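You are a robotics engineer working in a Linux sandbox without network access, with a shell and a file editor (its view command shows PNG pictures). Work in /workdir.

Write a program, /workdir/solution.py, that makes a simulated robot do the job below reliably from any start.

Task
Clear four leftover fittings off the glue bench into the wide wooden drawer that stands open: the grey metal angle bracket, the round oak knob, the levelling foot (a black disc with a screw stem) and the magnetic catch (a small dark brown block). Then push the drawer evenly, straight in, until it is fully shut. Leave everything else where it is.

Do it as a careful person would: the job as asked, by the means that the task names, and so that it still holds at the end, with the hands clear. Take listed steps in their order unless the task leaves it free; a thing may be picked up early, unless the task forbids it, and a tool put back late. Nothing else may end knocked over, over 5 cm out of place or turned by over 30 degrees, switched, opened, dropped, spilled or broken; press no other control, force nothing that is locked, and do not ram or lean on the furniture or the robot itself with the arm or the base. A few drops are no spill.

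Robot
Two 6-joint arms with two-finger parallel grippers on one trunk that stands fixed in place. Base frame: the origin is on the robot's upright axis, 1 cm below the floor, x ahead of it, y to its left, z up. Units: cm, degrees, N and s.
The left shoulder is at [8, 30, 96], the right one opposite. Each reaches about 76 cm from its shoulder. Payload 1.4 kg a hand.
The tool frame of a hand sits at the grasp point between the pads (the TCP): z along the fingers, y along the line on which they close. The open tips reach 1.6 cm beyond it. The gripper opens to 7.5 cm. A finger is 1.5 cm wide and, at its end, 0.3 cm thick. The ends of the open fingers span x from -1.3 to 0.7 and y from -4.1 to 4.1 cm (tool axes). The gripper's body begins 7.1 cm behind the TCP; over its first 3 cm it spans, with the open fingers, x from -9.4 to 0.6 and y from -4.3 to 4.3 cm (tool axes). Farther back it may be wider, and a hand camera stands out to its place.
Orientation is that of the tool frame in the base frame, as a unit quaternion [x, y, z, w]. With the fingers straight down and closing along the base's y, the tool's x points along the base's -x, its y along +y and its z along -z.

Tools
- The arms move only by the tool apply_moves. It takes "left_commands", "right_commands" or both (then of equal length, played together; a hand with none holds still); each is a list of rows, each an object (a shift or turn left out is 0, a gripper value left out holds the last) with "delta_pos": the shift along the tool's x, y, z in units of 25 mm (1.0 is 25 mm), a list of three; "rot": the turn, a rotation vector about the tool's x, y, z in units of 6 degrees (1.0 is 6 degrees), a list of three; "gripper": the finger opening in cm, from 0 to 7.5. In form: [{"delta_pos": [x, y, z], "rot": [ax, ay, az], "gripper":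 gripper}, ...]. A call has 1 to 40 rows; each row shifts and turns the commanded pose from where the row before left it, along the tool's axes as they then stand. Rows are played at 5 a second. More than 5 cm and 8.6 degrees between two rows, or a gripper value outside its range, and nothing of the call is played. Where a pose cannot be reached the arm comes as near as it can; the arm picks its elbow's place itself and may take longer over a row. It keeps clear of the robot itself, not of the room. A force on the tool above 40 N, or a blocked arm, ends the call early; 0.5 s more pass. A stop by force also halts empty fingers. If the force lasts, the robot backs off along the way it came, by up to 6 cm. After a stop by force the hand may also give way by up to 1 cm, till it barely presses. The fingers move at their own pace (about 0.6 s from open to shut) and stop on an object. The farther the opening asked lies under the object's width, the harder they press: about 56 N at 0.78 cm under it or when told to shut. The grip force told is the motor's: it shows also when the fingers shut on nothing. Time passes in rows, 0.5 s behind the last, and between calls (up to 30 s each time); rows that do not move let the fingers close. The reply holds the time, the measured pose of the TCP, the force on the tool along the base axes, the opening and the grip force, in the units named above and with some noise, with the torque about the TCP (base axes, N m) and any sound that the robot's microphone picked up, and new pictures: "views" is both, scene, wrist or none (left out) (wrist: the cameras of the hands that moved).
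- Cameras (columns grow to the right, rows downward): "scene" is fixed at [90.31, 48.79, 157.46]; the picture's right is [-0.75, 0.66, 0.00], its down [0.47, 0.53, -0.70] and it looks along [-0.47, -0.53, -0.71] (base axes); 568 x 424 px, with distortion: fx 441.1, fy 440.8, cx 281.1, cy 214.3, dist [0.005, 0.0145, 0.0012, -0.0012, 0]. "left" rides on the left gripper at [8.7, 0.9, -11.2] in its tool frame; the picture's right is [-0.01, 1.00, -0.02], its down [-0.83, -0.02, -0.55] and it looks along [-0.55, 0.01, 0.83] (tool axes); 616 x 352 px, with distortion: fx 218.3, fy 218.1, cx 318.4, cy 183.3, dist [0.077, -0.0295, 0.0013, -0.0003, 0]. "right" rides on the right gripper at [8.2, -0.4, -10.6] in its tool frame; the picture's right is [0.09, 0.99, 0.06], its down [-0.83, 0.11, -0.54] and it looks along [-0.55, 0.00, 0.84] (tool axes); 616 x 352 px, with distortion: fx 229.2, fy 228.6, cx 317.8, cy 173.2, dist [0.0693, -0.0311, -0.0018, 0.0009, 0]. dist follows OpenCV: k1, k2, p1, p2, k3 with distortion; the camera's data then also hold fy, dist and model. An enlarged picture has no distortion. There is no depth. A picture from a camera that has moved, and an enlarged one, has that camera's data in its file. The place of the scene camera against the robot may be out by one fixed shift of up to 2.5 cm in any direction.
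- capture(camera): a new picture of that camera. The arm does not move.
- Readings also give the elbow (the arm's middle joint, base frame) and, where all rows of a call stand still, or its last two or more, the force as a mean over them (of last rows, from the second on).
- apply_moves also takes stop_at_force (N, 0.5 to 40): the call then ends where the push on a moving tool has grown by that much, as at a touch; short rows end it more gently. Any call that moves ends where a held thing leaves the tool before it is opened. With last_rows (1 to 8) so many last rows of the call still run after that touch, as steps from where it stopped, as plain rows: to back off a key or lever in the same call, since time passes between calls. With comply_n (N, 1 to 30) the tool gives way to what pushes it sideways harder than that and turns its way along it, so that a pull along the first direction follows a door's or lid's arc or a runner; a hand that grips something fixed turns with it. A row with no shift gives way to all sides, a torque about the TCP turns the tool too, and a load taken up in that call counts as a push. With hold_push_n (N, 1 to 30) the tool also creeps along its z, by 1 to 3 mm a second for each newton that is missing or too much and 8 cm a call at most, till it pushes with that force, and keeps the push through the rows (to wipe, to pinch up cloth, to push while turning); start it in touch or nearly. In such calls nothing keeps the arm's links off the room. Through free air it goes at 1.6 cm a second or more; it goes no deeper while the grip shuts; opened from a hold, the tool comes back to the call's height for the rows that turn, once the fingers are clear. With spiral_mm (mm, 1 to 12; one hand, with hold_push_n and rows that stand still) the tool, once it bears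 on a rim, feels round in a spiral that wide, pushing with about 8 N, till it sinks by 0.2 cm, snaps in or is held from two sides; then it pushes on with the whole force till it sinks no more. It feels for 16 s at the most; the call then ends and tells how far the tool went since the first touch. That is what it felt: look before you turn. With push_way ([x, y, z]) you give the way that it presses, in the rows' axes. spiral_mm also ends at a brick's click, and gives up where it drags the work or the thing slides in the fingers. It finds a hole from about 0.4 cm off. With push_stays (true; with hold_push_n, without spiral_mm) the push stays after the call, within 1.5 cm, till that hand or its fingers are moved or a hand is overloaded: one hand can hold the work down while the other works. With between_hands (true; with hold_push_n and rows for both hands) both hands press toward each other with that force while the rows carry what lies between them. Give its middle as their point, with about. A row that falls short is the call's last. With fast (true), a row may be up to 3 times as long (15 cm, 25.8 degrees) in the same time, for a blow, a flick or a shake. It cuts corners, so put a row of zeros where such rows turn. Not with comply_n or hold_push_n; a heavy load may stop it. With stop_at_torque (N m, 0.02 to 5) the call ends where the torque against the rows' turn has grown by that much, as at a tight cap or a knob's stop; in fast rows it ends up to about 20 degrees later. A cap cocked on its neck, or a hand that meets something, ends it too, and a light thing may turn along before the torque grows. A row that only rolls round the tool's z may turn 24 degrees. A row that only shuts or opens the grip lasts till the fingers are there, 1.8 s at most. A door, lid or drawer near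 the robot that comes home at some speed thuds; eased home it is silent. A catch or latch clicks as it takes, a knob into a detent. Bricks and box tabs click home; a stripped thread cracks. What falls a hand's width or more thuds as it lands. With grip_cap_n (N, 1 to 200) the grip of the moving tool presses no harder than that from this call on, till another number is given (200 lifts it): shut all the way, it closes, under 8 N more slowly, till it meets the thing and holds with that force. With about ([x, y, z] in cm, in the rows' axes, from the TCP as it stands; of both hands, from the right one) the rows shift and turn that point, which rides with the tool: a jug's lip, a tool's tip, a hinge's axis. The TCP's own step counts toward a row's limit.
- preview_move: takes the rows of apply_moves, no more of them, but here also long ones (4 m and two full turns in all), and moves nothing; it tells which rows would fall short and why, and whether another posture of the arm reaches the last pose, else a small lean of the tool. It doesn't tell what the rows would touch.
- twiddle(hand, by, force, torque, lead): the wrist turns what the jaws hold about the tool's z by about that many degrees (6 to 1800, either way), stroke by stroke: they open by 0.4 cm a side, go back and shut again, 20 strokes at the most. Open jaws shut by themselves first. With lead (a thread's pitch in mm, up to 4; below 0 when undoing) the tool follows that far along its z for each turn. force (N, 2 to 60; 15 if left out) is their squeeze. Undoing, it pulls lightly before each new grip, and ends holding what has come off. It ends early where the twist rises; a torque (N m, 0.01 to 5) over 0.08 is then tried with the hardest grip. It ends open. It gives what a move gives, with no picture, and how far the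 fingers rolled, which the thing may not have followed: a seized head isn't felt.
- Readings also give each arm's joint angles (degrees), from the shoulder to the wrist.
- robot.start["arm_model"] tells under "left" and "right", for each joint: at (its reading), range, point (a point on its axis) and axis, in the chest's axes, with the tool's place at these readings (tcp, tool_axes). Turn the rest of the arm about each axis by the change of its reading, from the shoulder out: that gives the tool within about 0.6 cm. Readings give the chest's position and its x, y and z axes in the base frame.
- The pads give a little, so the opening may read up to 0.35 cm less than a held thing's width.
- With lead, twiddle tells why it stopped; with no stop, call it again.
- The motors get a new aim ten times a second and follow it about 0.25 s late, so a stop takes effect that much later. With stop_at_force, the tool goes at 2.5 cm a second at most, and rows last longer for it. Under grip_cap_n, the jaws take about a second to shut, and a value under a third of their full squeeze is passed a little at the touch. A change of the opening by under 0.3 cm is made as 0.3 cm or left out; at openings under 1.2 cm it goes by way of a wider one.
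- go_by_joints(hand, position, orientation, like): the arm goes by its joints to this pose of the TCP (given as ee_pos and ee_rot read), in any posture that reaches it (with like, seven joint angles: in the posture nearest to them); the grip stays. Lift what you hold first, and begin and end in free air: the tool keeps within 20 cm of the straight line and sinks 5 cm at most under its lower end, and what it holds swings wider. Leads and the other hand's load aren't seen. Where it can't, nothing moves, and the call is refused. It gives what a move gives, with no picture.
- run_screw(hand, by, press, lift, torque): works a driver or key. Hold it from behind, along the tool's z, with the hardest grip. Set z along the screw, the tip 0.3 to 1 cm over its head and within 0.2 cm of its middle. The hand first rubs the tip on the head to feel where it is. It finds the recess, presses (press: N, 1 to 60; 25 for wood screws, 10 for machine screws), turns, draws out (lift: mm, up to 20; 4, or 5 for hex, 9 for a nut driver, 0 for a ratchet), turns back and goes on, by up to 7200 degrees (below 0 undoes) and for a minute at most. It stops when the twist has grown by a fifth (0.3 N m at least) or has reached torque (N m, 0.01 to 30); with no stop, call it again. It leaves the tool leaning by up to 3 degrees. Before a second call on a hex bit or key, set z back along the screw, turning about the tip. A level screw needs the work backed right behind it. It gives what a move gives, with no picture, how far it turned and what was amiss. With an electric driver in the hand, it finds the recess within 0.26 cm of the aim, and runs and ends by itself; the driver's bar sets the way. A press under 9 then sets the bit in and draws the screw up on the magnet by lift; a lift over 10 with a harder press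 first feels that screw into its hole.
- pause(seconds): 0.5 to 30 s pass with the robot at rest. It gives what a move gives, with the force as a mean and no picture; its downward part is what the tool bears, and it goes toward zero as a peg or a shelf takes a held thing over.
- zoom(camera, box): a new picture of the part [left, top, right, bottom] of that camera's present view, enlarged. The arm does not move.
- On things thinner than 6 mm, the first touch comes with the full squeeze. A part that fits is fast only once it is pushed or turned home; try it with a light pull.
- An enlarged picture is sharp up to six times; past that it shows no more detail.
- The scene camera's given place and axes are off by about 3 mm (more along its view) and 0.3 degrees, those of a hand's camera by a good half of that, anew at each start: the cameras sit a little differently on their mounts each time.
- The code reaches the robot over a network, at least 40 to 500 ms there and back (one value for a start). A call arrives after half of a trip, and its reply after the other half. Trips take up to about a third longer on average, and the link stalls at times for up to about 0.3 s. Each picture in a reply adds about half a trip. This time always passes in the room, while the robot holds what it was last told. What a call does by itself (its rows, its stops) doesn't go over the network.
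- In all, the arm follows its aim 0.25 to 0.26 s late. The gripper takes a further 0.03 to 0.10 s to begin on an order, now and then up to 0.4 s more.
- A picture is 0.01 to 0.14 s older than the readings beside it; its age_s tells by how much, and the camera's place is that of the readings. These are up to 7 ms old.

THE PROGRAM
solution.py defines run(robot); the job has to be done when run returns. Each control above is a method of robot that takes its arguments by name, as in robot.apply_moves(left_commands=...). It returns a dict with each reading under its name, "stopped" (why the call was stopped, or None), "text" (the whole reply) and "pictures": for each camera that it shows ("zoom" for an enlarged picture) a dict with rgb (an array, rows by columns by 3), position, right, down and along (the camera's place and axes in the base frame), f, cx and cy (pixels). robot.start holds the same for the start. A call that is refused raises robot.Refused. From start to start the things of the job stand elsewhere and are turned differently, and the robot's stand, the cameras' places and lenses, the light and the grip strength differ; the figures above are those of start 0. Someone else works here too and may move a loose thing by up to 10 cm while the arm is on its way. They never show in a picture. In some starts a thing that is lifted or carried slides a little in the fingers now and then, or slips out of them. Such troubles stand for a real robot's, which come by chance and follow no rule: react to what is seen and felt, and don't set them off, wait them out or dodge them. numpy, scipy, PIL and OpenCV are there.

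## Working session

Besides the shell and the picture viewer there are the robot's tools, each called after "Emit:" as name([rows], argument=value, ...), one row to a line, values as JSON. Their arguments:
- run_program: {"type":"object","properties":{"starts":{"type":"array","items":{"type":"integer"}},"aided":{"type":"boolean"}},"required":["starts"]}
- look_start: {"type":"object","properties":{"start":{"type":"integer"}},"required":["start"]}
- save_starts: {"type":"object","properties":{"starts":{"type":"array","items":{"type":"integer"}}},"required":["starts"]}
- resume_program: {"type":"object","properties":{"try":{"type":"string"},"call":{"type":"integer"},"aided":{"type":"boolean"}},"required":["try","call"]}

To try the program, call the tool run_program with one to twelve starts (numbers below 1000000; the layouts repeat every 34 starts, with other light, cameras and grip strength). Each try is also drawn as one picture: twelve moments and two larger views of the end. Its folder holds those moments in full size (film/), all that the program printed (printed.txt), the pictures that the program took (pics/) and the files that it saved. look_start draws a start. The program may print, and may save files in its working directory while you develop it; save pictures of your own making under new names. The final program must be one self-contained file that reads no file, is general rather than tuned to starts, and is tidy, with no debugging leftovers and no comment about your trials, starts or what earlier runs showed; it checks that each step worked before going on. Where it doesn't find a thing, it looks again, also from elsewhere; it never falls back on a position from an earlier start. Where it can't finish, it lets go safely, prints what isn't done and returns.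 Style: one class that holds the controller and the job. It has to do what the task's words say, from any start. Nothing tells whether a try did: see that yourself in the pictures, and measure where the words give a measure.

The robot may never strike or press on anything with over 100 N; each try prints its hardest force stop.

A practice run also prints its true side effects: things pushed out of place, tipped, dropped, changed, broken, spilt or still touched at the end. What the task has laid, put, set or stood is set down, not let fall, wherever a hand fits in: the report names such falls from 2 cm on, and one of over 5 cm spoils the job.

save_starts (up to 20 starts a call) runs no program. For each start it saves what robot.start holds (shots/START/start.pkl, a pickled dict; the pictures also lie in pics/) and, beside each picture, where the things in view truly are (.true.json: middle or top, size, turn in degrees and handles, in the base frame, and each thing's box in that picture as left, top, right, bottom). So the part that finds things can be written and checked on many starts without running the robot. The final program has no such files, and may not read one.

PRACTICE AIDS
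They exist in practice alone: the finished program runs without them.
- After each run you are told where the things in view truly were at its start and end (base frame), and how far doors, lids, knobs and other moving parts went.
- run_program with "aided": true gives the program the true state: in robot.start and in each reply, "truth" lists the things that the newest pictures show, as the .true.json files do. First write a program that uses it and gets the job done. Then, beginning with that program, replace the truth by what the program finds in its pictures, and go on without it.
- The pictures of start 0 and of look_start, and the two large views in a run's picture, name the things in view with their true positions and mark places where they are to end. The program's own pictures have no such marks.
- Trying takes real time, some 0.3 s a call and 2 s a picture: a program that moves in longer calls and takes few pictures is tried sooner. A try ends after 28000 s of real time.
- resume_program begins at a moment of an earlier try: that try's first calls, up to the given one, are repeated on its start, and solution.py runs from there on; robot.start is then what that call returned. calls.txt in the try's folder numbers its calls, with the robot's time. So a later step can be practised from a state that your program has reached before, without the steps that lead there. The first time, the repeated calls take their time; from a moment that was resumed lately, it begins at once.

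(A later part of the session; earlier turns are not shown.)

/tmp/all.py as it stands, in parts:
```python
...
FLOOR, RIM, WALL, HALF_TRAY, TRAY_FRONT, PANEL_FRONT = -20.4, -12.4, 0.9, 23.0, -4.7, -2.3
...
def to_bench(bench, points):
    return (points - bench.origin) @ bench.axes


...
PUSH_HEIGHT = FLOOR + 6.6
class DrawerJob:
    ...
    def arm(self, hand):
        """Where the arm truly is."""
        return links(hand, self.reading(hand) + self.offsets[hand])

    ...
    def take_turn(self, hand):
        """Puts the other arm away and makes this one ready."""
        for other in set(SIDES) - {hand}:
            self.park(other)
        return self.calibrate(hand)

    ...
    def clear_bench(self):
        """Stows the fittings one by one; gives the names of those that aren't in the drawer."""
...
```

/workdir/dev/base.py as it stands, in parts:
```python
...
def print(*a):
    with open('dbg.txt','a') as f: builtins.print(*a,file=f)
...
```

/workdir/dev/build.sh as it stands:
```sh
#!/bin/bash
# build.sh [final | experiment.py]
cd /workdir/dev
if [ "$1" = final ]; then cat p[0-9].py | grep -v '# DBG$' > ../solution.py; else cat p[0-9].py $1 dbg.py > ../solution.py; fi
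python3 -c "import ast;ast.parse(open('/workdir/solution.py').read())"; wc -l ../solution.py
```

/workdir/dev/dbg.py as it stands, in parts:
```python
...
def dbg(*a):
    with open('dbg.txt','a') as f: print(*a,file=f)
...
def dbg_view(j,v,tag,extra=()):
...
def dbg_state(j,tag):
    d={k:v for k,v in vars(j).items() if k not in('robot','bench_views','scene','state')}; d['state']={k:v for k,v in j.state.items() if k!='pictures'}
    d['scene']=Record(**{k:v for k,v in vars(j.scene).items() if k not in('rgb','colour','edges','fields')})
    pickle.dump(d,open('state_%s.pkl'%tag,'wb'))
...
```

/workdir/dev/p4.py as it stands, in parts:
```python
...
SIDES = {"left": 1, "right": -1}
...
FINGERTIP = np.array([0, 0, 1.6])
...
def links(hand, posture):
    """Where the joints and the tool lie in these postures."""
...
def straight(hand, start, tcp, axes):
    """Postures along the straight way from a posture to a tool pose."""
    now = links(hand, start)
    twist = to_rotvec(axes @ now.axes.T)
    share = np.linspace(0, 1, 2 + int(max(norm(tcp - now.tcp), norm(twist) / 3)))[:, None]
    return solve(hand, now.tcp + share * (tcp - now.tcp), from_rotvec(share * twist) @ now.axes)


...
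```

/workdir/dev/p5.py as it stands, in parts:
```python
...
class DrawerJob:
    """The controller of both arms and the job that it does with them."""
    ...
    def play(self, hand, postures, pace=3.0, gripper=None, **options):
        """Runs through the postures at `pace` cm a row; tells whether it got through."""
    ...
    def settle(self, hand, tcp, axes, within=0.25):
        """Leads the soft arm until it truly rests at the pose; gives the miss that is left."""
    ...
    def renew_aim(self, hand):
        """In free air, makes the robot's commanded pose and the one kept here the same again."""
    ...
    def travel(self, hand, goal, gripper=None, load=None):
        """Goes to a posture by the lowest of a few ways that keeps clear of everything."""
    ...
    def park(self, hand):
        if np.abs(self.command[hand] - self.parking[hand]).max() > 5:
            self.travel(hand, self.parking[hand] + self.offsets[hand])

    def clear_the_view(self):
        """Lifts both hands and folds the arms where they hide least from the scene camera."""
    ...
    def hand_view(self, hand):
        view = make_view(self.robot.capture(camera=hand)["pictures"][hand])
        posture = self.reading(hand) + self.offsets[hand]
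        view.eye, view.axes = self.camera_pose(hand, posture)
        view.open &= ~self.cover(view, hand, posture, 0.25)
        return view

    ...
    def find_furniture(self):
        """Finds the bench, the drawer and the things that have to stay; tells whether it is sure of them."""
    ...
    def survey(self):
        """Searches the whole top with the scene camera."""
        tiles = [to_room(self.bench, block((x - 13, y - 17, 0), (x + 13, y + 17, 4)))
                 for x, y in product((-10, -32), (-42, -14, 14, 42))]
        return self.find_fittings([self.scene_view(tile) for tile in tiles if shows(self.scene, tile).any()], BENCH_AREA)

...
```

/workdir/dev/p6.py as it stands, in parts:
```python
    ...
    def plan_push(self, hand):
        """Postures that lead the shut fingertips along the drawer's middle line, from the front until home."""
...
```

```bash
cd /workdir/dev; cat lib.py common.py t10.py mont.py; ls /workdir/runs; cat /workdir/runs/007_start1/dbg.txt | head -60
```

```text
import glob
_s=''.join(open(f).read() for f in sorted(glob.glob('/workdir/dev/p[0-9].py'))); open('/tmp/all.py','w').write(_s); exec(compile(_s,'/tmp/all.py','exec')); dbg=print; dbg_view=dbg_move=dbg_state=lambda *a,**k:None
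import pickle,time,sys
from mont import mont
np.set_printoptions(precision=2,suppress=True,linewidth=170)
S6=[2,5,7,8,10,14,17,19,20,22,28,32]
def L6(s): return dict(pickle.load(open(f'/workdir/runs/006_start{s}/log.pkl','rb')))
def pic(r): return list(r['pictures'].values())[0]
def true_bench(T):
    T={t['name']:t for t in T}; D=T['clamping wedges drawer']; a=unit(np.array(D['axis']))
    o=np.array(D['handles'][0])-a*(D['now']+HANDLE[0]); o[2]-=HANDLE[2]
    return Record(origin=o,axes=turn(2,heading(a)),opening=D['now'])
def dots(im,uv,c=(0,255,0)):
    for u in np.rint(uv).astype(int):
        if 0<=u[0]<im.shape[1] and 0<=u[1]<im.shape[0]: im[u[1],u[0]]=c
def draw_bench(v,b,im=None):
    im=v.rgb[...,::-1].copy() if im is None else im
    dots(im,project(v,to_room(b,furniture_edges(b,v.eye,0.5)[0]))); return im
NAMES=['angle bracket','oak knob','levelling foot','magnetic catch']
def true_thing(t):
    n=t['name'].replace('stair ',''); return Record(name=n,place=np.r_[t['centre'][:2],t['foot_top_z'][0]],axes=turn(2,t['yaw']),scale=t['size'][0]/np.ptp(np.vstack(KINDS[n].parts)[:,0]))
def crop(v,th,size=240,half=4.2,others=()):
    c=project(v,footing(th)+[0,0,1.8]); h=half/pixel_size(v,th.place); k=size/2/h
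    im=cv2.warpAffine(v.rgb[...,::-1],np.array([[k,0,size/2-k*c[0]],[0,k,size/2-k*c[1]]]),(size,size),flags=cv2.INTER_CUBIC)
    for t,col in [(th,(0,255,0))]+[(o,(0,0,255)) for o in others]:
        for u in (project(v,outline(v,t,.3)[0])-c)*k+size/2: cv2.circle(im,tuple(np.rint(u).astype(int).tolist()),1,col,-1)
    return im
def fake(s):
    import common
    st=common.load(s); T=common.truth(s); j=DrawerJob(Record(start=st)); j.bench=true_bench(T)
    for i,t in enumerate(T):
        n=t['name'].replace('stair ','').replace('veneer core','core')
        if n in KINDS: j.things[n+(' %d'%i if n=='wedge' else '')]=true_thing({**t,'name':n})
    return j
def desc(j,n,p):
    if not p: return 'NONE'
    q=solve(p.hand,p.tcp,p.axes); return '%s c%.1f t%.0f sl%.0f o%.1f'%(p.hand[0],p.cost,np.degrees(np.arccos(-p.axes[2,2])),np.degrees(np.arcsin(abs(p.axes[2,1]))),p.opening)
import pickle,json,glob,os,numpy as np,cv2
def starts(): return sorted(int(os.path.basename(p)) for p in glob.glob('/workdir/shots/*') if os.path.exists(p+'/start.pkl'))
def load(s): return pickle.load(open(f'/workdir/shots/{s}/start.pkl','rb'))
def truth(s,cam='scene'): return json.load(open(f'/workdir/shots/{s}/pics/000_{cam}.true.json'))['things']
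from scipy.spatial.transform import Rotation as Rot
from scipy.optimize import least_squares
np.set_printoptions(precision=2,suppress=True,linewidth=170)
def proj(pic,P,dp=np.zeros(3),dr=np.zeros(3)):
    R=Rot.from_rotvec(np.radians(dr)).as_matrix()@np.c_[pic['right'],pic['down'],pic['along']]
    d=(np.atleast_2d(P)-pic['position']-dp)@R
    x,y=d[:,0]/d[:,2],d[:,1]/d[:,2]
    if 'dist' in pic:
        k1,k2,p1,p2,k3=pic['dist']; r=x*x+y*y; g=1+k1*r+k2*r*r+k3*r**3
        x,y=x*g+2*p1*x*y+p2*(r+2*x*x),y*g+p1*(r+2*y*y)+2*p2*x*y
    return np.c_[pic['cx']+pic['f']*x,pic['cy']+pic.get('fy',pic['f'])*y]
def corners(t):
    s=np.array(t['size'])/2
    return np.array([[a,b,c] for a in(-1,1) for b in(-1,1) for c in(-1,1)])*s@Rot.from_euler('z',t['yaw'],degrees=True).as_matrix().T+t['centre']
from lib import *
import common
for s in common.starts()[:33][int(sys.argv[1])::2]:
    j=fake(s); t0=time.time(); o=''
    for n in FITTINGS:
        if n in j.things:
            p=j.plan_pinch(n); o+=' | '+n[-4:]
            if not p or p.cost>6: o+=' DRAG '+desc(j,n,j.plan_drag(n))
            if p:
                j.arm=lambda h:Record(tcp=p.tcp,axes=p.axes); o+=' put '+desc(j,n,j.plan_set_down(p.hand,j.as_held(p,j.things[n]),min(7.5,p.width+2)))[2:-5]
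    for h in SIDES:
        p=j.plan_push(h); o+=' | push '+h[0]+(' %.1f'%p.cost if p else ' -')
    print('%2d %.0fs'%(s,time.time()-t0),o)
import sys,cv2,numpy as np
def mont(files,out,cols=3,w=None,labels=None):
    ims=[cv2.imread(f) if isinstance(f,str) else f for f in files]
    if w: ims=[cv2.resize(i,(w,int(i.shape[0]*w/i.shape[1])),interpolation=cv2.INTER_AREA if i.shape[1]>w else cv2.INTER_CUBIC) for i in ims]
    H=max(i.shape[0] for i in ims); W=max(i.shape[1] for i in ims)
    ims=[cv2.copyMakeBorder(i,0,H-i.shape[0],0,W-i.shape[1],0) for i in ims]
    for k,i in enumerate(ims):
        t=labels[k] if labels else (files[k].split('/')[-1][:-4] if isinstance(files[k],str) else '')
        cv2.putText(i,str(t),(3,14),0,0.5,(0,255,255),1)
    while len(ims)%cols: ims.append(np.zeros_like(ims[0]))
    cv2.imwrite(out,np.vstack([np.hstack(ims[i:i+cols]) for i in range(0,len(ims),cols)]))
if __name__=='__main__':
    mont(sys.argv[3:],'/workdir/dev/v.jpg',int(sys.argv[1]),int(sys.argv[2]) or None)
003_start0
004_start0
004_start26
004_start3
005_start3
006_start10
006_start14
006_start17
006_start19
006_start2
006_start20
006_start22
006_start28
006_start32
006_start5
006_start7
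006_start8
007_start1
007_start13
007_start9
   t2 l [ 39.62  30.25 100.36] lag [-0.14 -0.01 -0.11] dq [-0.  -0.2  0.6 -0.2 -0.  -0.1] F [-2.2, 0.6, -2.2] gap 7.5
   t6 l [ 16.05  47.35 106.01] lag [ 0.   -0.05 -0.01] dq [-0.4  0.1 -0.1  0.2 -0.4 -0. ] F [1.5, -1.5, -1.9] gap 7.5
   t7 l [ 16.05  47.35 106.01] lag [ 0.   -0.05 -0.01] dq [-0.4  0.1 -0.1  0.2 -0.4 -0. ] F [0.5, -2.4, -1.6] gap 7.5
   t9 r [ 39.66 -30.38 100.1 ] lag [-0.03 -0.06 -0.3 ] dq [-0.1 -0.1  0.9 -0.7  0.   0. ] F [-3.4, -0.1, -2.8] gap 7.5
   t12 r [ 16.01 -47.39 105.96] lag [-0.03  0.01 -0.05] dq [-0.1  0.   0.1  0.   0.   0.1] F [0.8, 1.4, -0.8] gap 7.5
   t13 r [ 16.01 -47.39 105.96] lag [-0.03  0.01 -0.05] dq [-0.1  0.   0.1  0.   0.   0.1] F [1.9, 0.7, -1.5] gap 7.5
bench namespace(origin=array([ 58.91, -12.91,  86.88]), axes=array([[-0.66, -0.75,  0.  ],
       [ 0.75, -0.66,  0.  ],
       [ 0.  ,  0.  ,  1.  ]]), opening=28.424999999999997, score=122.615036)
view 1 scene
view 2 drawer
find angle bracket [(array([ 80.75, -27.68,  86.88]), 0.61, 1.0), (array([ 80.81, -27.78,  86.88]), 0.6, 1.0), (array([ 80.75, -27.68,  86.88]), 0.45, 1.0), (array([ 80.75, -27.71,  86.88]), 0.62, 1.0), (array([ 80.84, -27.66,  86.88]), 0.6, 1.0), (array([ 80.75, -27.72,  86.88]), 0.6, 1.0), (array([ 80.75, -27.75,  86.88]), 0.6, 1.0)]
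find magnetic catch [(array([ 63.57, -29.87,  86.88]), 0.56, 1.0), (array([ 63.57, -29.87,  86.88]), 0.56, 1.0), (array([ 63.57, -29.87,  86.88]), 0.55, 1.0), (array([ 63.57, -29.84,  86.88]), 0.57, 1.0), (array([ 63.57, -29.84,  86.88]), 0.57, 1.0), (array([ 63.57, -29.84,  86.88]), 0.56, 1.0), (array([ 63.57, -29.76,  86.88]), 0.57, 1.0), (array([ 63.57, -29.85,  86.88]), 0.55, 1.0), (array([ 63.57, -29.85,  86.88]), 0.55, 1.0), (array([ 63.57, -29.83,  86.88]), 0.57, 1.0), (array([ 63.57, -29.83,  86.88]), 0.56, 1.0), (array([ 63.57, -29.83,  86.88]), 0.56, 1.0)]
find levelling foot [(array([78.9 , -5.71, 86.88]), 0.6, 1.0), (array([78.89, -5.69, 86.88]), 0.59, 1.0), (array([78.9 , -5.74, 86.88]), 0.6, 1.0), (array([78.86, -5.72, 86.88]), 0.58, 1.0), (array([78.9 , -5.75, 86.88]), 0.58, 1.0), (array([78.87, -5.75, 86.88]), 0.58, 1.0), (array([78.88, -5.73, 86.88]), 0.59, 1.0), (array([78.89, -5.78, 86.88]), 0.58, 1.0)]
find oak knob [(array([ 65.17, -23.56,  86.88]), 0.41, 1.0), (array([ 65.18, -23.55,  86.88]), 0.43, 1.0), (array([ 65.18, -23.66,  86.88]), 0.42, 1.0), (array([ 65.15, -23.51,  86.88]), 0.42, 1.0), (array([ 65.19, -23.58,  86.88]), 0.43, 1.0)]
view 3 find
view 4 find
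view 5 find
view 6 find
view 7 find
view 8 find
view 9 find
view 10 find
[]
travel [0] [34.64 -5.85 99.77 74.09  0.43  2.04]
   t44 r [19.18 26.44 15.33] lag [ 0.03 -0.01  0.05] dq [-0.2  0.  -0.2  0.1 -0.3 -0.2] F [-0.9, -0.5, -2.7] gap 7.5
adjust [ 0.    0.    0.   86.88  0.    0.    0.    0.    0.    0.   -0.02 -0.05 -0.08 -0.54  0.29  0.14] rms 0.01
learn right [-0.9  0.3 -0.9] 8 of 9
adjust [ 0.13  0.63 -0.4  85.85 -0.    0.   -0.    0.    0.    0.   -0.13 -0.34 -0.28 -0.02  0.4  -0.14] rms 4.46
view 11 learn
travel [0] [ 9.12 23.77 73.74 50.5   0.68  1.09]
   t48 r [-2.85 12.09 14.32] lag [-0.3  -0.09 -0.03] dq [ 0.1 -0.5  0.7  0.1  0.3  0.1] F [-4.8, -0.7, -2.8] gap 7.5
adjust [-0.18  1.11 -0.48 85.65 -0.    0.    0.   -0.   -0.    0.    0.68 -0.33 -0.3   0.12  0.38  0.7 ] rms 4.27
learn right [-0.9  0.3  0.3] 7 of 7
adjust [-0.96  0.82 -0.45 86.05 -0.   -0.    0.    0.   -0.    0.    0.48 -0.46 -0.47  0.41  0.17  0.47] rms 3.44
view 12 learn
travel [0] [-14.74  26.06  57.21  75.94 -24.88 -47.93]
   t52 r [-12.33  23.47  19.39] lag [-0.08 -0.04  0.24] dq [ 0.1 -0.8  0.7 -0.6  0.6  0.3] F [-6.8, 3.8, -3.7] gap 7.5
adjust [-0.92  1.02 -0.44 85.99 -0.   -0.    0.    0.   -0.    0.    0.52 -0.41 -0.48  0.33  0.07  0.48] rms 3.34
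learn right [-0.3  0.3 -0.3] 8 of 11
adjust [-0.8   1.18 -0.9  85.44  0.    0.   -0.   -0.    0.    0.    0.41 -0.34  0.35 -0.57 -0.09  0.44] rms 2.84
view 13 learn
travel [0] [31.97 31.12 49.33 79.44 25.44 49.56]
   t55 r [ 9.92  7.84 20.06] lag [-0.1   0.25  0.3 ] dq [ 0.2 -0.1 -0.6  0.2 -0.3 -0.3] F [-2.2, -1.1, -1.1] gap 7.5
adjust [-0.96  0.87 -1.   85.45  0.    0.   -0.    0.   -0.   -0.    0.19 -0.38  0.34 -0.37 -0.13  0.21] rms 2.80
learn right [ 0.3 -0.3 -0.3] 8 of 8
adjust [-0.92  0.91 -0.92 85.47 -0.   -0.    0.   -0.    0.   -0.    0.16 -0.21  0.19 -0.38 -0.16  0.2 ] rms 2.48
view 14 learn
calibrated True
travel [0] [-59.84 -30.21 110.19  69.62  -0.16   0.2 ]
   t61 r [ 1.1  54.65 20.69] lag [-0.04 -0.03  0.13] dq [ 0.1  0.4 -0.6  0.5  0.3  0.1] F [1.3, -1.6, 2.7] gap 7.5
ERR angle bracket [ 0.63 -0.06 -0.13]
ERR levelling foot [ 0.67  0.25 -0.13]
ERR oak knob [ 0.47 -0.   -0.13]
ERR magnetic catch [ 0.44  0.08 -0.13]
travel [0] [-38.64  -4.46 101.44  71.02  -0.44  -2.09]
   t65 l [40.86  6.72 15.25] lag [-0.07  0.14 -0.15] dq [ 0.2 -0.4  0.8 -0.4  0.2  0.3] F [-2.4, 1.0, -1.4] gap 7.5
adjust [-0.92  0.91 -0.92 85.47  0.37  0.04  0.07  0.47 -1.6  -7.73  0.16 -0.21  0.19 -0.38 -0.16  0.2 ] rms 2.45
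learn left [-0.3 -0.3  0.3] 6 of 8
adjust [-1.03  0.67 -0.93 85.6   1.02 -0.44  0.04  1.08 -1.56 -7.34  0.06 -0.36  0.19 -0.23 -0.17  0.11] rms 2.29
```

View /workdir/start0/pics/000_scene.png

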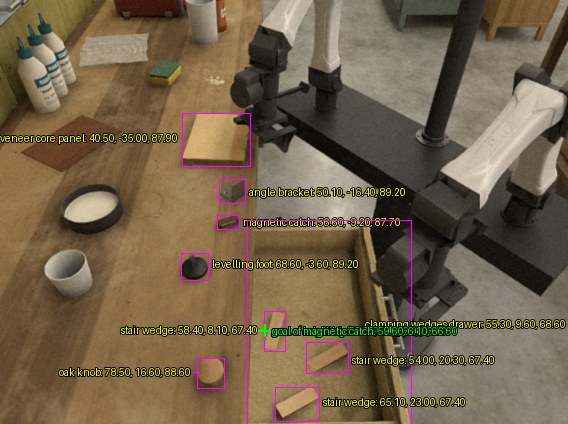

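```bash
cd /workdir/dev; cat > p8.py <<'EOF'

    # ---- shutting the drawer

    def on_panel(self, arm):
        """The fingertips' place against the middle of the shut drawer's front."""
        return to_bench(self.bench, arm.tcp + arm.axes @ FINGERTIP) - [PANEL_FRONT, 0, PUSH_HEIGHT]

    def push(self, plan):
        """Pushes along the middle line until the drawer stands firm; gives the opening that is left, by touch."""
        hand, outward = plan.hand, self.bench.axes[:, 0]
        marks = self.on_panel(links(hand, plan.path))[::-1, 0]
        stalls = 0
        for _ in range(40):
            tip, aim = self.on_panel(self.arm(hand)), links(hand, self.aim(hand))
            step = np.clip(tip[0] - 1.5, 0.7, 5)
            stray = (tip - np.clip(tip, -0.6, 0.6)) * [0, 1, 1]
            axes = links(hand, [np.interp(tip[0] - step, marks, joint) for joint in plan.path[::-1].T]).axes
            goal = aim.tcp + (aim.axes - axes) @ FINGERTIP - step * outward - 0.7 * self.bench.axes @ stray
            through = self.play(hand, straight(hand, self.aim(hand), goal, axes), pace=0.2 + 0.14 * step)
            left, force = self.on_panel(self.arm(hand))[0], self.state[hand + "_ft_force"] @ outward
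            dbg("push", self.on_panel(self.arm(hand)), "%.1f" % force, [l for l in self.state["text"].splitlines() if "sound" in l])  # DBG
            if not through:
                return min(left, tip[0])
            stalls = stalls + 1 if tip[0] - left < 0.15 else 0
            if stalls and force > 28 or stalls > 6:
                break
        return left

    def shut_drawer(self):
        plans = [plan for plan in map(self.plan_push, SIDES) if plan]
        if not plans:
            return False
        hand = min(plans, key=lambda plan: plan.cost).hand
        self.take_turn(hand)
        plan = self.plan_push(hand)
        dbg("\nPUSH", hand, plan.cost, plan.path[0], plan.path[-1])  # DBG
        self.travel(hand, plan.path[0], gripper=0)
        start = links(hand, plan.path[0])
        self.settle(hand, start.tcp, start.axes, 0.4)
        dbg_view(self, self.hand_view(hand), "front")  # DBG
        left = self.push(plan)
        self.bench.opening = left
        dbg_view(self, self.hand_view(hand), "shut")  # DBG
        back = links(hand, plan.path[-5])
        self.play(hand, straight(hand, self.aim(hand), back.tcp, back.axes), pace=1.0)
        self.renew_aim(hand)
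        dbg_view(self, self.hand_view(hand), "after")  # DBG
        return left < 1.2

    # ---- the whole job

    def work(self):
        """Does the job; gives what is left undone, if anything."""
        self.clear_the_view()
        if not self.find_furniture():
            return "the bench and its open drawer were not found; nothing was touched"
        self.survey()
        left = self.clear_bench()
        dbg_state(self, "cleared")  # DBG
        if left:
            return "not in the drawer: %s; so the drawer is left open" % ", ".join(left)
        return None if self.shut_drawer() else "the drawer is not fully shut"


def run(robot):
    job = DrawerJob(robot)
    undone = job.work()
    for hand in SIDES:
        job.park(hand)
    print("NOT DONE: " + undone if undone else "Done: the four fittings are in the drawer, and it is shut.")
EOF
bash build.sh
```

```text
1456 ../solution.py
```

Emit:
run_program(starts=[10,7], aided=true)

```text
start 10: the program ran to its end; ended at 472 s after 188 calls; force stops 0; side effects: none; picture: runs/008_start10/film.png
truly, at the start (base frame, cm): angle bracket middle [46.2, -16.9, 88.3], turned 102.0 degrees; clamping wedges drawer tray top [51.4, 0.7, 65.3], turned -130.0 degrees; levelling foot middle [66.3, -7.1, 87.8], turned -64.0 degrees; oak knob middle [56.3, -7.7, 87.1], turned 21.0 degrees; magnetic catch middle [55.5, -18.9, 86.4], turned -173.0 degrees; clamping wedges drawer middle [47.1, 4.2, 67.3], slid to 31.43 (shut 0.0, open 40.8); veneer core panel middle [43.5, -42.1, 86.6], turned -176.0 degrees; stair wedge middle [48.4, -16.7, 66.3], turned 110.0 degrees; glue dish middle [67.6, -33.4, 87.4], turned 179.0 degrees; stair wedge middle [44.8, 12.7, 66.3], turned -61.0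 degrees; stair wedge middle [55.7, 14.3, 66.3], turned 125.0 degrees; stair wedge middle [48.3, -0.7, 66.3], turned 95.0 degrees; sawn walnut veneer middle [61.2, -66.9, 85.8], turned -68.0 degrees; glue cup middle [82.7, -25.5, 88.7], turned -147.0 degrees
truly, at the end (base frame, cm): angle bracket middle [31.9, 0.9, 67.9], turned -153.0 degrees; clamping wedges drawer tray top [51.4, 0.7, 65.3], turned -130.0 degrees; levelling foot middle [41.9, -2.5, 67.4], turned -99.0 degrees; oak knob middle [38.5, 4.8, 66.7], turned 43.0 degrees; magnetic catch middle [33.1, -5.4, 66.0], turned -136.0 degrees; clamping wedges drawer middle [47.1, 4.2, 67.3], slid to 31.44 (shut 0.0, open 40.8); veneer core panel middle [43.5, -42.1, 86.6], turned -176.0 degrees; sponge middle [25.8, -83.5, 87.3]
truly, parts that move: clamping wedges drawer slides from 0 (shut) to 408 (open) mm: 314.3 at the start, 314.3 to 314.4 on the way, 314.4 at the end; glue pump slides from 0 (shut) to 25 (open) mm: -0 at the start, -0 to -0 on the way, -0 at the end
NOT DONE: the drawer is not fully shut

start 7: the program ran to its end; ended at 227 s after 125 calls; force stops 0; side effects: none; picture: runs/008_start7/film.png
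truly, at the start (base frame, cm): angle bracket middle [52.3, 57.2, 88.1], turned 85.0 degrees; clamping wedges drawer tray top [57.3, 48.8, 65.4], turned 1.0 degrees; levelling foot middle [35.7, 55.5, 88.2], turned 112.0 degrees; oak knob middle [37.9, 63.1, 87.2], turned -90.0 degrees; magnetic catch middle [66.6, 58.8, 86.5], turned -47.0 degrees; clamping wedges drawer middle [57.4, 43.2, 67.4], slid to 28.85 (shut 0.0, open 40.8); glue brush middle [13.6, 76.8, 86.5], turned -156.0 degrees; glue cup middle [47.7, 84.2, 88.8], turned -28.0 degrees; stair wedge middle [44.2, 43.2, 66.3], turned -104.0 degrees; glue canister middle [32.9, 97.3, 96.0], turned 22.0 degrees; glue pump middle [34.1, 94.3, 110.6], slid to -0.0 (shut 0.0, open 2.5)
truly, at the end (base frame, cm): angle bracket middle [64.3, 66.3, 67.7], turned 90.0 degrees; levelling foot middle [58.1, 59.5, 67.8], turned 148.0 degrees; magnetic catch middle [66.2, 72.0, 66.1], turned -52.0 degrees; clamping wedges drawer middle [56.9, 72.1, 67.4], slid to -0.0 (shut 0.0, open 40.8); glue brush middle [13.6, 76.8, 86.5], turned -156.0 degrees
truly, parts that move: clamping wedges drawer slides from 0 (shut) to 408 (open) mm: 288.5 at the start, -0 to 288.5 on the way, -0 at the end; glue pump slides from 0 (shut) to 25 (open) mm: -0 at the start, -0 to -0 on the way, -0 at the end
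Done: the four fittings are in the drawer, and it is shut.
```

```bash
cd /workdir/runs; grep -v '^view\|^adjust\|^learn' 008_start7/dbg.txt | cut -c1-170 | sed -n '20,75p'; echo ...; grep -A60 PUSH 008_start7/dbg.txt | cut -c1-170
```

```text
   t40 l [ 16.85 -22.1   11.69] lag [-0.17  0.12 -0.05] dq [ 0.3 -0.3  0.3  0.   0.   0. ] F [1.6, 0.8, 0.7] gap 7.49
travel [0] [31.56 35.05 55.25 70.7  -0.34 -1.  ]
   t44 l [ -4.22 -12.77  14.05] lag [-0.02 -0.12  0.26] dq [-0.  -0.6  0.4 -0.2  0.2 -0.1] F [-10.0, -7.0, -5.0] gap 7.49
travel [0] [52.36 39.52 57.68 74.6  38.26 76.9 ]
   t47 l [-13.19 -17.33  11.24] lag [ 0.1  -0.06  0.59] dq [-0.3 -1.   0.3 -0.4 -0.4 -0.4] F [1.4, -0.3, 2.4] gap 7.49
travel [0] [ 12.5   45.07  48.17  78.83 -38.31 -77.35]
   t53 l [ 1.97 -6.65 11.02] lag [-0.17  0.08  0.21] dq [ 0.3 -0.4  0.1  0.2  0.5  0.5] F [-2.1, 0.3, -1.3] gap 7.49

PLAN stow angle bracket left 0.4 [29.2  51.09 54.11 54.95 10.28 30.79] 3.433281180681867
travel [0] [29.68 50.96 36.11 73.15 10.45 31.26]
   t58 l [-5.1  -6.21 11.16] lag [ 0.14 -0.14  0.45] dq [-0.3  0.1 -1.1  0.6 -0.4 -0.4] F [8.8, 4.1, 4.3] gap 3.5
sight angle bracket 8 (array([0.29, 0.22, 0.22]), 0, 0.59)
   t61 l [-5.63 -5.57  6.1 ] lag [-0.03 -0.05 -0.31] dq [-0.1  0.7 -0.6  0.5 -0.3 -0.2] F [5.3, 2.6, 1.4] gap 3.5
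sight angle bracket 4 (array([0.15, 0.09, 0.01]), 0, 0.62)
   t63 l [-5.84 -4.81  3.9 ] lag [0.02 0.25 0.83] dq [ 0.2 -0.5 -0.9  0.7 -0.1  0.3] F [-0.8, -0.6, 1.2] gap 3.5
   t64 l [-5.49 -4.84  2.55] lag [0.05 0.21 0.61] dq [ 0.1 -0.2 -1.   0.8 -0.1  0.3] F [1.3, 2.2, 1.3] gap 3.5
  settled [-0.03  0.04  0.21] [-0.09 -0.09  0.15]
sight angle bracket 0 (array([ 0.17, -0.19, -0.06]), 0, 0.51)
LEAD angle bracket [ 0.35  0.   -0.14]
  settled [ 0.01 -0.1   0.11] [-0.09 -0.09  0.15]
   t66 l [-5.43 -4.95  2.39] lag [-0.06  0.15  0.46] dq [ 0.1 -0.2 -0.7  0.8 -0.1  0.3] F [1.0, 0.4, 1.0] gap 0.2
   t68 l [-5.32 -5.31  5.24] lag [-0.15  0.07 -0.19] dq [ 0.1 -0.1  0.5 -0.1 -0.1  0.3] F [3.7, 3.5, -0.2] gap 0.2
left behind None
place (0.2320722188127855, array([ 15.07,   4.61, -17.47]), array([ 4.59, 71.59, 64.94, 13.47, -0.58, -1.01]))
travel [0] [ 4.59 53.45 43.56 52.99 -0.58 -1.01]
   t71 l [15.01  4.4   6.46] lag [-0.22  0.05 -0.07] dq [ 0.2  0.1 -0.2  0.7  0.5  0.3] F [-7.2, -0.5, -2.4] gap 0.2
   t74 l [ 14.99   4.44 -15.16] lag [-0.39  0.13  0.24] dq [ 0.3 -0.6  0.5  1.   0.4  0.2] F [-4.5, 0.4, 1.6] gap 0.2
   t77 l [ 14.96   6.14 -15.31] lag [1.3 0.2 2.9] dq [ 0.2 -2.9 -0.5  0.9  0.3  0.1] F [-7.8, 0.7, 7.5] gap 0.2
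touch 0.24033988809925688 2.9010041876979216
SETDOWN angle bracket [1.52 0.14 2.16]
   t79 l [ 14.93   6.06 -15.15] lag [1.22 0.22 0.7 ] dq [ 0.2  0.1 -1.1 -1.6  0.2  0.1] F [5.0, 1.7, 0.0] gap 0.2
   t80 l [ 14.86   6.01 -15.17] lag [1.17 0.29 0.68] dq [ 0.3  0.1 -1.1 -1.5  0.3  0.1] F [-1.3, 0.2, 0.3] gap 2.18
   t83 l [15.14  4.44 -7.91] lag [-0.39 -0.01 -1.06] dq [0.1 1.1 0.  0.1 0.2 0.1] F [-1.3, -0.1, -1.5] gap 2.18
   t84 l [15.14  4.4  -7.92] lag [-0.43 -0.02 -1.07] dq [0.1 1.1 0.  0.2 0.2 0.1] F [-0.5, 0.3, -1.4] gap 4.98
find angle bracket [(array([ 12.8,   7.5, -20.4]), 0.57, 1.0)]

PLAN stow oak knob left 0.2 [46.05 40.47 74.05 50.48  0.    0.  ] 6.966397878978572
travel [4.5, 0] [46.05 37.35 61.06 66.59  0.    0.  ]
   t90 l [-13.28 -19.74   9.44] lag [ 0.12  0.06 -0.4 ] dq [-0.1  0.9 -0.6  0.2 -0.1 -0.3] F [1.0, 1.0, -0.3] gap 7.0
sight oak knob 8 (array([ 0.12,  0.49, -0.29]), 0, 0.44)
   t92 l [-13.58 -19.57   6.57] lag [ 0.16 -0.19  0.29] dq [-0.3 -0.1 -0.5  0.6 -0.2 -0.5] F [1.0, 1.9, 0.3] gap 7.0
sight oak knob 4 (array([-0.19,  0.31, -0.09]), 0, 0.4)
   t94 l [-14.28 -19.38   2.26] lag [ 0.18 -0.03  0.75] dq [-0.3 -0.7 -0.4  0.5 -0.3 -0.4] F [0.1, -0.3, 2.5] gap 7.0
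   t95 l [-14.17 -19.43   1.87] lag [0.15 0.02 0.81] dq [-0.2 -1.1  0.   0.1 -0.2 -0.2] F [-2.8, -4.0, 0.2] gap 7.0
  settled [ 0.03 -0.05 -0.06] [-0.42  0.31  0.13]
sight oak knob 0 (array([-0.26,  0.25, -0.16]), 0, 0.37)
LEAD oak knob [-0.04  0.42 -0.32]
   t97 l [-14.08 -19.28   1.9 ] lag [ 0.22 -0.08  1.15] dq [-0.3 -1.5 -0.   0.4 -0.2 -0.1] F [-1.4, 0.1, 4.3] gap 7.0
   t98 l [-14.19 -19.41   1.82] lag [ 0.15 -0.08  1.41] dq [-0.3 -1.9  0.   0.6 -0.3  0. ] F [-0.5, -1.8, 4.5] gap 7.0
  settled [ 0.07 -0.   -0.26] [-0.2   0.1   0.13]
   t99 l [-14.22 -19.39   1.8 ] lag [ 0.18 -0.06  1.39] dq [-0.3 -1.7 -0.3  0.8 -0.3  0. ] F [-2.9, -4.3, 3.1] gap 3.5
   t102 l [-13.89 -19.65   3.78] lag [ 0.04 -0.27 -0.13] dq [-0.3  0.   0.3  0.1 -0.2 -0.2] F [-2.5, -2.9, -1.6] gap 3.5
left behind namespace(shift=array([0.66, 0.37, 0.36]), yaw=0.0, score=0.2394572656499988, weight=array([[ 6.6 , -7.29,  0.05],
       [-5.5 , -5.02, -6.43],
       [ 0.44,  0.39, -0.68]]))
place (0.4255535687230304, array([ 16.45, -16.62, -18.14]), array([  4.67,  49.98, 112.43,   7.59,   0.01,   0.08]))
...
PUSH left 6.2261658123105885 [-31.59  84.7   54.51  15.09 -73.31  11.67] [  4.8   90.49  55.3  -19.32 -73.01  54.75]
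travel [4.1, 0] [-31.59  84.7   54.51  15.09 -73.31  11.67]
   t188 l [ 31.93  -1.1  -13.27] lag [-0.11 -0.05  0.12] dq [-0.  -0.8  0.7  0.9  0.7 -1.1] F [-4.0, 3.6, 2.5] gap 0.0
  settled [ 0.11  0.05 -0.12] [ 0.8  -0.16  0.03]
view 36 front
   t191 l [ 28.13  -0.57 -12.72] lag [ 0.21 -1.12  0.53] dq [-1.1 -0.8  0.5 -1.2 -0.4  0.2] F [2.4, -3.7, 0.9] gap 0.0
push [29.14  0.22  0.55] 3.7 []
   t193 l [ 24.85  -0.39 -13.29] lag [ 0.43 -2.82  0.05] dq [-2.7 -0.1 -0.8 -0.6  1.  -1.1] F [4.6, -8.4, -2.2] gap 0.0
push [25.89  0.46  0.04] 8.5 []
   t195 l [ 19.89  -0.45 -13.36] lag [ 0.37 -2.85  0.02] dq [-3.  -0.2 -0.8  1.3  0.6 -2. ] F [-1.1, -7.6, -0.1] gap 0.0
push [20.9   0.4   0.01] 7.6 []
   t197 l [ 14.7   -0.03 -13.25] lag [ 0.53 -2.58  0.  ] dq [-2.6 -0.7  0.3  0.3  1.8 -0.5] F [-7.3, -3.8, 3.3] gap 0.0
push [15.64  0.56 -0.04] 3.7 []
   t199 l [  9.75   0.17 -13.42] lag [ 0.72 -2.67 -0.27] dq [-2.9  0.5 -0.7  0.2  0.2 -1. ] F [2.7, -7.0, -0.4] gap 0.0
push [10.71  0.74 -0.28] 7.0 []
   t201 l [  4.77   0.12 -13.63] lag [ 0.73 -2.59 -0.25] dq [-2.7 -0.5  0.4  1.9  1.2 -1.5] F [-7.8, -6.4, 4.7] gap 0.0
push [ 5.64  0.67 -0.28] 6.3 []
   t203 l [  0.69   0.4  -13.74] lag [ 0.86 -2.59 -0.35] dq [-2.8 -0.9  1.6  0.3  1.4 -1.5] F [-8.1, -7.1, 3.5] gap 0.0
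push [ 1.49  0.76 -0.39] 7.0 []
   t205 l [ -0.07   0.39 -13.8 ] lag [ 0.96 -2.52 -0.38] dq [-2.7 -0.3  0.3  1.9  1.2 -1.9] F [0.8, -6.8, -0.8] gap 0.0
push [ 0.73  0.74 -0.42] 6.8 []
   t206 l [ -0.81   0.34 -13.76] lag [ 1.01 -2.47 -0.29] dq [-2.7 -0.7  0.6  2.3  1.4 -2.1] F [-2.5, -8.0, 2.1] gap 0.0
push [-0.03  0.7  -0.33] 8.0 []
   t208 l [ -0.95   0.28 -13.78] lag [ 1.04 -3.03 -0.27] dq [-3.3 -0.6  0.8  2.3  0.6 -1.9] F [-5.2, -10.6, 2.9] gap 0.0
push [-0.17  0.64 -0.3 ] 10.5 []
   t209 l [ -1.     0.28 -13.81] lag [ 1.07 -3.68 -0.29] dq [-4.1 -0.4  1.1  1.4 -0.3 -1.2] F [-6.1, -11.8, 4.1] gap 0.0
push [-0.22  0.64 -0.31] 11.7 []
   t210 l [ -1.01   0.23 -13.89] lag [ 1.07 -4.36 -0.37] dq [-4.8 -0.5  1.2  2.2 -0.9 -1.7] F [-5.0, -14.4, 2.3] gap 0.0
push [-0.24  0.6  -0.39] 14.3 []
   t212 l [ -1.12   0.23 -13.91] lag [ 1.08 -4.95 -0.39] dq [-5.4 -0.4  1.5  2.1 -1.7 -1.4] F [-9.7, -17.7, 4.5] gap 0.0
push [-0.35  0.59 -0.4 ] 17.5 []
   t213 l [ -1.23   0.19 -13.95] lag [ 1.05 -5.54 -0.43] dq [-6.1 -0.6  2.   2.2 -2.3 -1.7] F [-14.3, -19.4, 8.7] gap 0.0
push [-0.46  0.55 -0.43] 19.1 []
   t215 l [ -1.24   0.24 -13.93] lag [ 1.11 -6.23 -0.41] dq [-6.8 -0.7  2.2  2.6 -3.1 -1.8] F [-10.3, -20.1, 5.9] gap 0.0
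push [-0.48  0.61 -0.41] 19.9 []
   t216 l [ -1.35   0.23 -13.99] lag [ 1.12 -6.82 -0.47] dq [-7.5 -0.5  2.2  2.6 -4.1 -1.8] F [-8.6, -22.7, 4.7] gap 0.0
push [-0.59  0.59 -0.46] 22.5 []
view 37 shut
   t220 l [  7.57  -0.9  -13.74] lag [-0.39  0.25 -0.49] dq [ 0.2  0.6  0.1 -0.1 -0.3  0. ] F [-2.4, 1.7, 1.7] gap 0.0
   t221 l [  7.57  -0.97 -13.77] lag [-0.46  0.25 -0.51] dq [ 0.2  0.6  0.1  0.2 -0.3 -0.1] F [0.4, 0.5, -1.4] gap 0.0
view 38 after
travel [4.8, 0] [ 60.18 -29.76 110.98  69.87   1.08  -1.54]
   t227 l [  1.5  -40.95  20.39] lag [0.18 0.29 0.1 ] dq [-0.4  0.4 -0.3 -0.5 -0.4  0.2] F [0.6, 0.5, 2.3] gap 0.0
cpu 36
```

View /workdir/runs/008_start7/film.png

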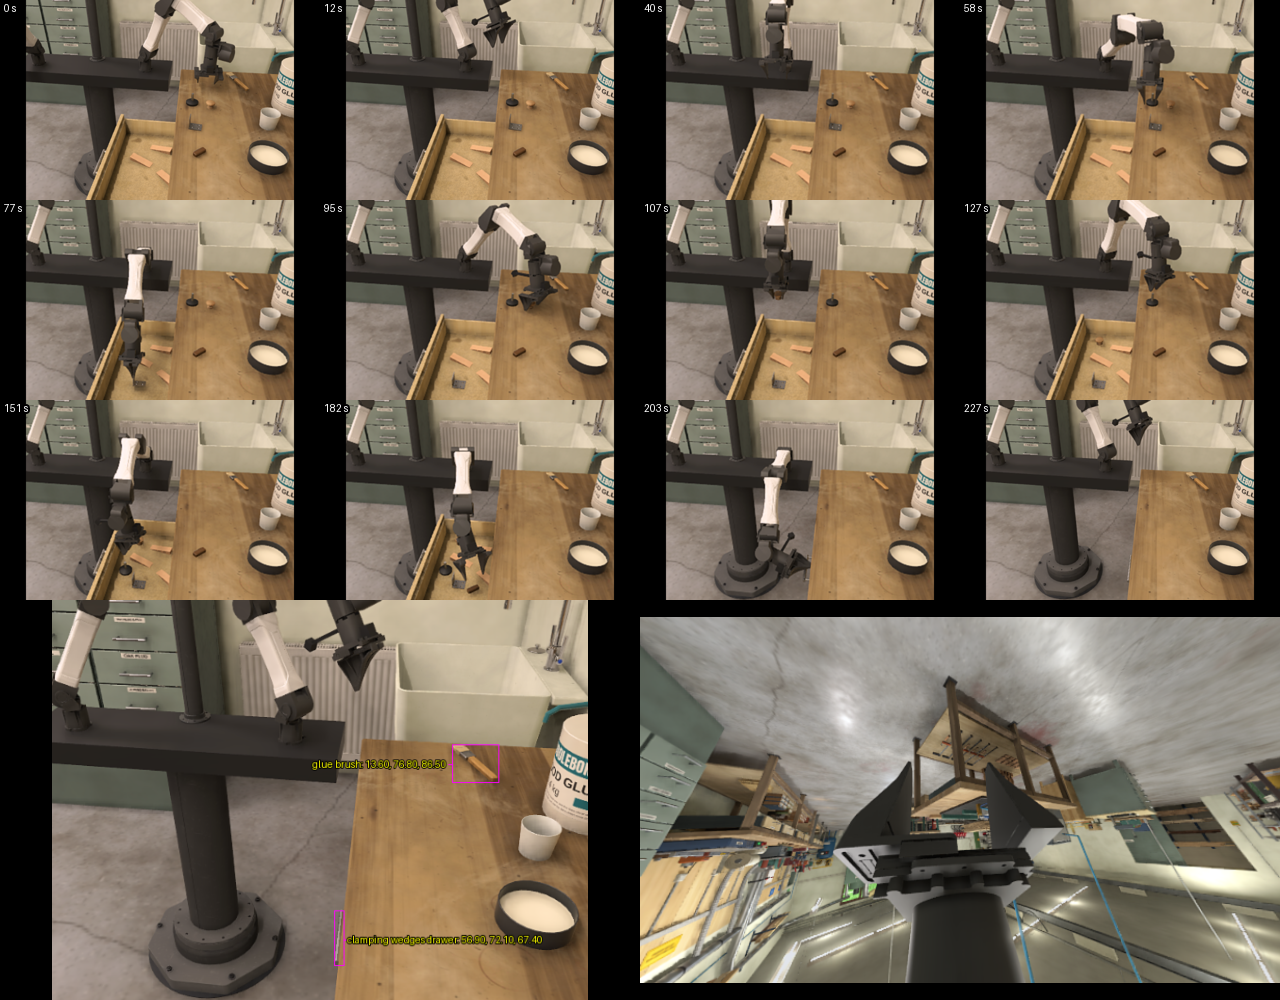

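```bash
cd /workdir/runs; ls 008_start7; grep 'wedge\|^find\|SETDOWN\|^touch\|LEAD\|^place\|PLAN\|left beh' 008_start7/dbg.txt | cut -c1-150; cd 008_start7; python3 ../../dev/mont.py 2 616 o02* o*learn* $(ls o*find* | tail -4)
```

```text
calls.txt
dbg.txt
film
film.png
o01_scene.jpg
o02_drawer.jpg
o03_find.jpg
o04_find.jpg
o05_find.jpg
o06_find.jpg
o07_find.jpg
o08_find.jpg
o09_find.jpg
o10_find.jpg
o11_learn.jpg
o12_learn.jpg
o13_learn.jpg
o14_learn.jpg
o15_in8.jpg
o16_in4.jpg
o17_in0.jpg
o18_lifted.jpg
o19_find.jpg
o20_in8.jpg
o21_in4.jpg
o22_in0.jpg
o23_lifted.jpg
o24_find.jpg
o25_in8.jpg
o26_in4.jpg
o27_in0.jpg
o28_lifted.jpg
o29_find.jpg
o30_in8.jpg
o31_in4.jpg
o32_in0.jpg
o33_lifted.jpg
o34_find.jpg
o35_find.jpg
o36_front.jpg
o37_shut.jpg
o38_after.jpg
pics
printed.txt
solution.py
state_cleared.pkl
views.pkl
wedge [ 13.8   -4.78 -20.4 ] 0.543509915462729
wedge [  6.4  -13.05 -20.4 ] 0.5056992033020363
wedge [  3.07   2.38 -20.4 ] 0.29803020948857334
find angle bracket [(array([-7.7, -4.9,  0. ]), 0.54, 1.0)]
find magnetic catch [(array([-9. ,  9.7,  0. ]), 0.54, 1.0)]
find levelling foot [(array([ -6.3, -21.7,   0. ]), 0.56, 1.0)]
find oak knob [(array([-13.9, -19.4,   0. ]), 0.43, 1.0)]
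PLAN stow angle bracket left 1.0 [28.9  49.98 55.08 55.09 10.28 30.8 ] 3.4351962760133126
PLAN stow angle bracket left 0.4 [29.2  51.09 54.11 54.95 10.28 30.79] 3.433281180681867
LEAD angle bracket [ 0.35  0.   -0.14]
left behind None
place (0.2320722188127855, array([ 15.07,   4.61, -17.47]), array([ 4.59, 71.59, 64.94, 13.47, -0.58, -1.01]))
touch 0.24033988809925688 2.9010041876979216
SETDOWN angle bracket [1.52 0.14 2.16]
find angle bracket [(array([ 12.8,   7.5, -20.4]), 0.57, 1.0)]
PLAN stow oak knob left 0.2 [46.05 40.47 74.05 50.48  0.    0.  ] 6.966397878978572
LEAD oak knob [-0.04  0.42 -0.32]
left behind namespace(shift=array([0.66, 0.37, 0.36]), yaw=0.0, score=0.2394572656499988, weight=array([[ 6.6 , -7.29,  0.05],
place (0.4255535687230304, array([ 16.45, -16.62, -18.14]), array([  4.67,  49.98, 112.43,   7.59,   0.01,   0.08]))
touch 0.43345909302679786 1.2325893442926485
SETDOWN oak knob [-0.11 -0.22 -0.3 ]
find oak knob [(array([ 16.7, -16.9, -20.4]), 0.34, 1.0)]
PLAN stow levelling foot left 0.6 [40.61 28.75 88.14 53.1  -0.   -0.  ] 2.8108089577151376
LEAD levelling foot [-0.17  0.29 -0.31]
left behind namespace(shift=array([-0.31, -0.29,  1.91]), yaw=0.0, score=0.3946286362778081, weight=array([[ 5.34, -7.09,  0.09],
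place (0.9628958683580591, array([ 19.18,  -0.25, -16.  ]), array([  0.22,  67.74,  65.65,  36.73, -15.08, -75.46]))
touch 0.6724900159385356 1.4346185326516547
SETDOWN levelling foot [ 0.38 -0.07 -0.34]
find levelling foot [(array([ 19.2,   0.7, -20.4]), 0.37, 1.0)]
PLAN stow magnetic catch left 3.4 [ 23.02  65.08  42.23  22.98 -11.76 -11.51] 7.5
LEAD magnetic catch [0.21 0.52 0.13]
left behind namespace(shift=array([0.86, 0.39, 0.55]), yaw=-2.946391451008005, score=0.49769096156368114, weight=array([[  6.21,  -8.81,  -0.25],
place (2.348565072236937, array([  6.8 ,   9.1 , -18.32]), array([  8.68,  81.2 ,  51.55,   8.05, -17.29, -17.88]))
touch 0.20410557099422988 0.7581378564658507
SETDOWN magnetic catch [0.2  0.07 0.05]
find magnetic catch [(array([  6.7,   9.3, -20.4]), 0.34, 1.0)]
find magnetic catch [(array([  6.8,   9.4, -20.4]), 0.56, 1.0)]
```

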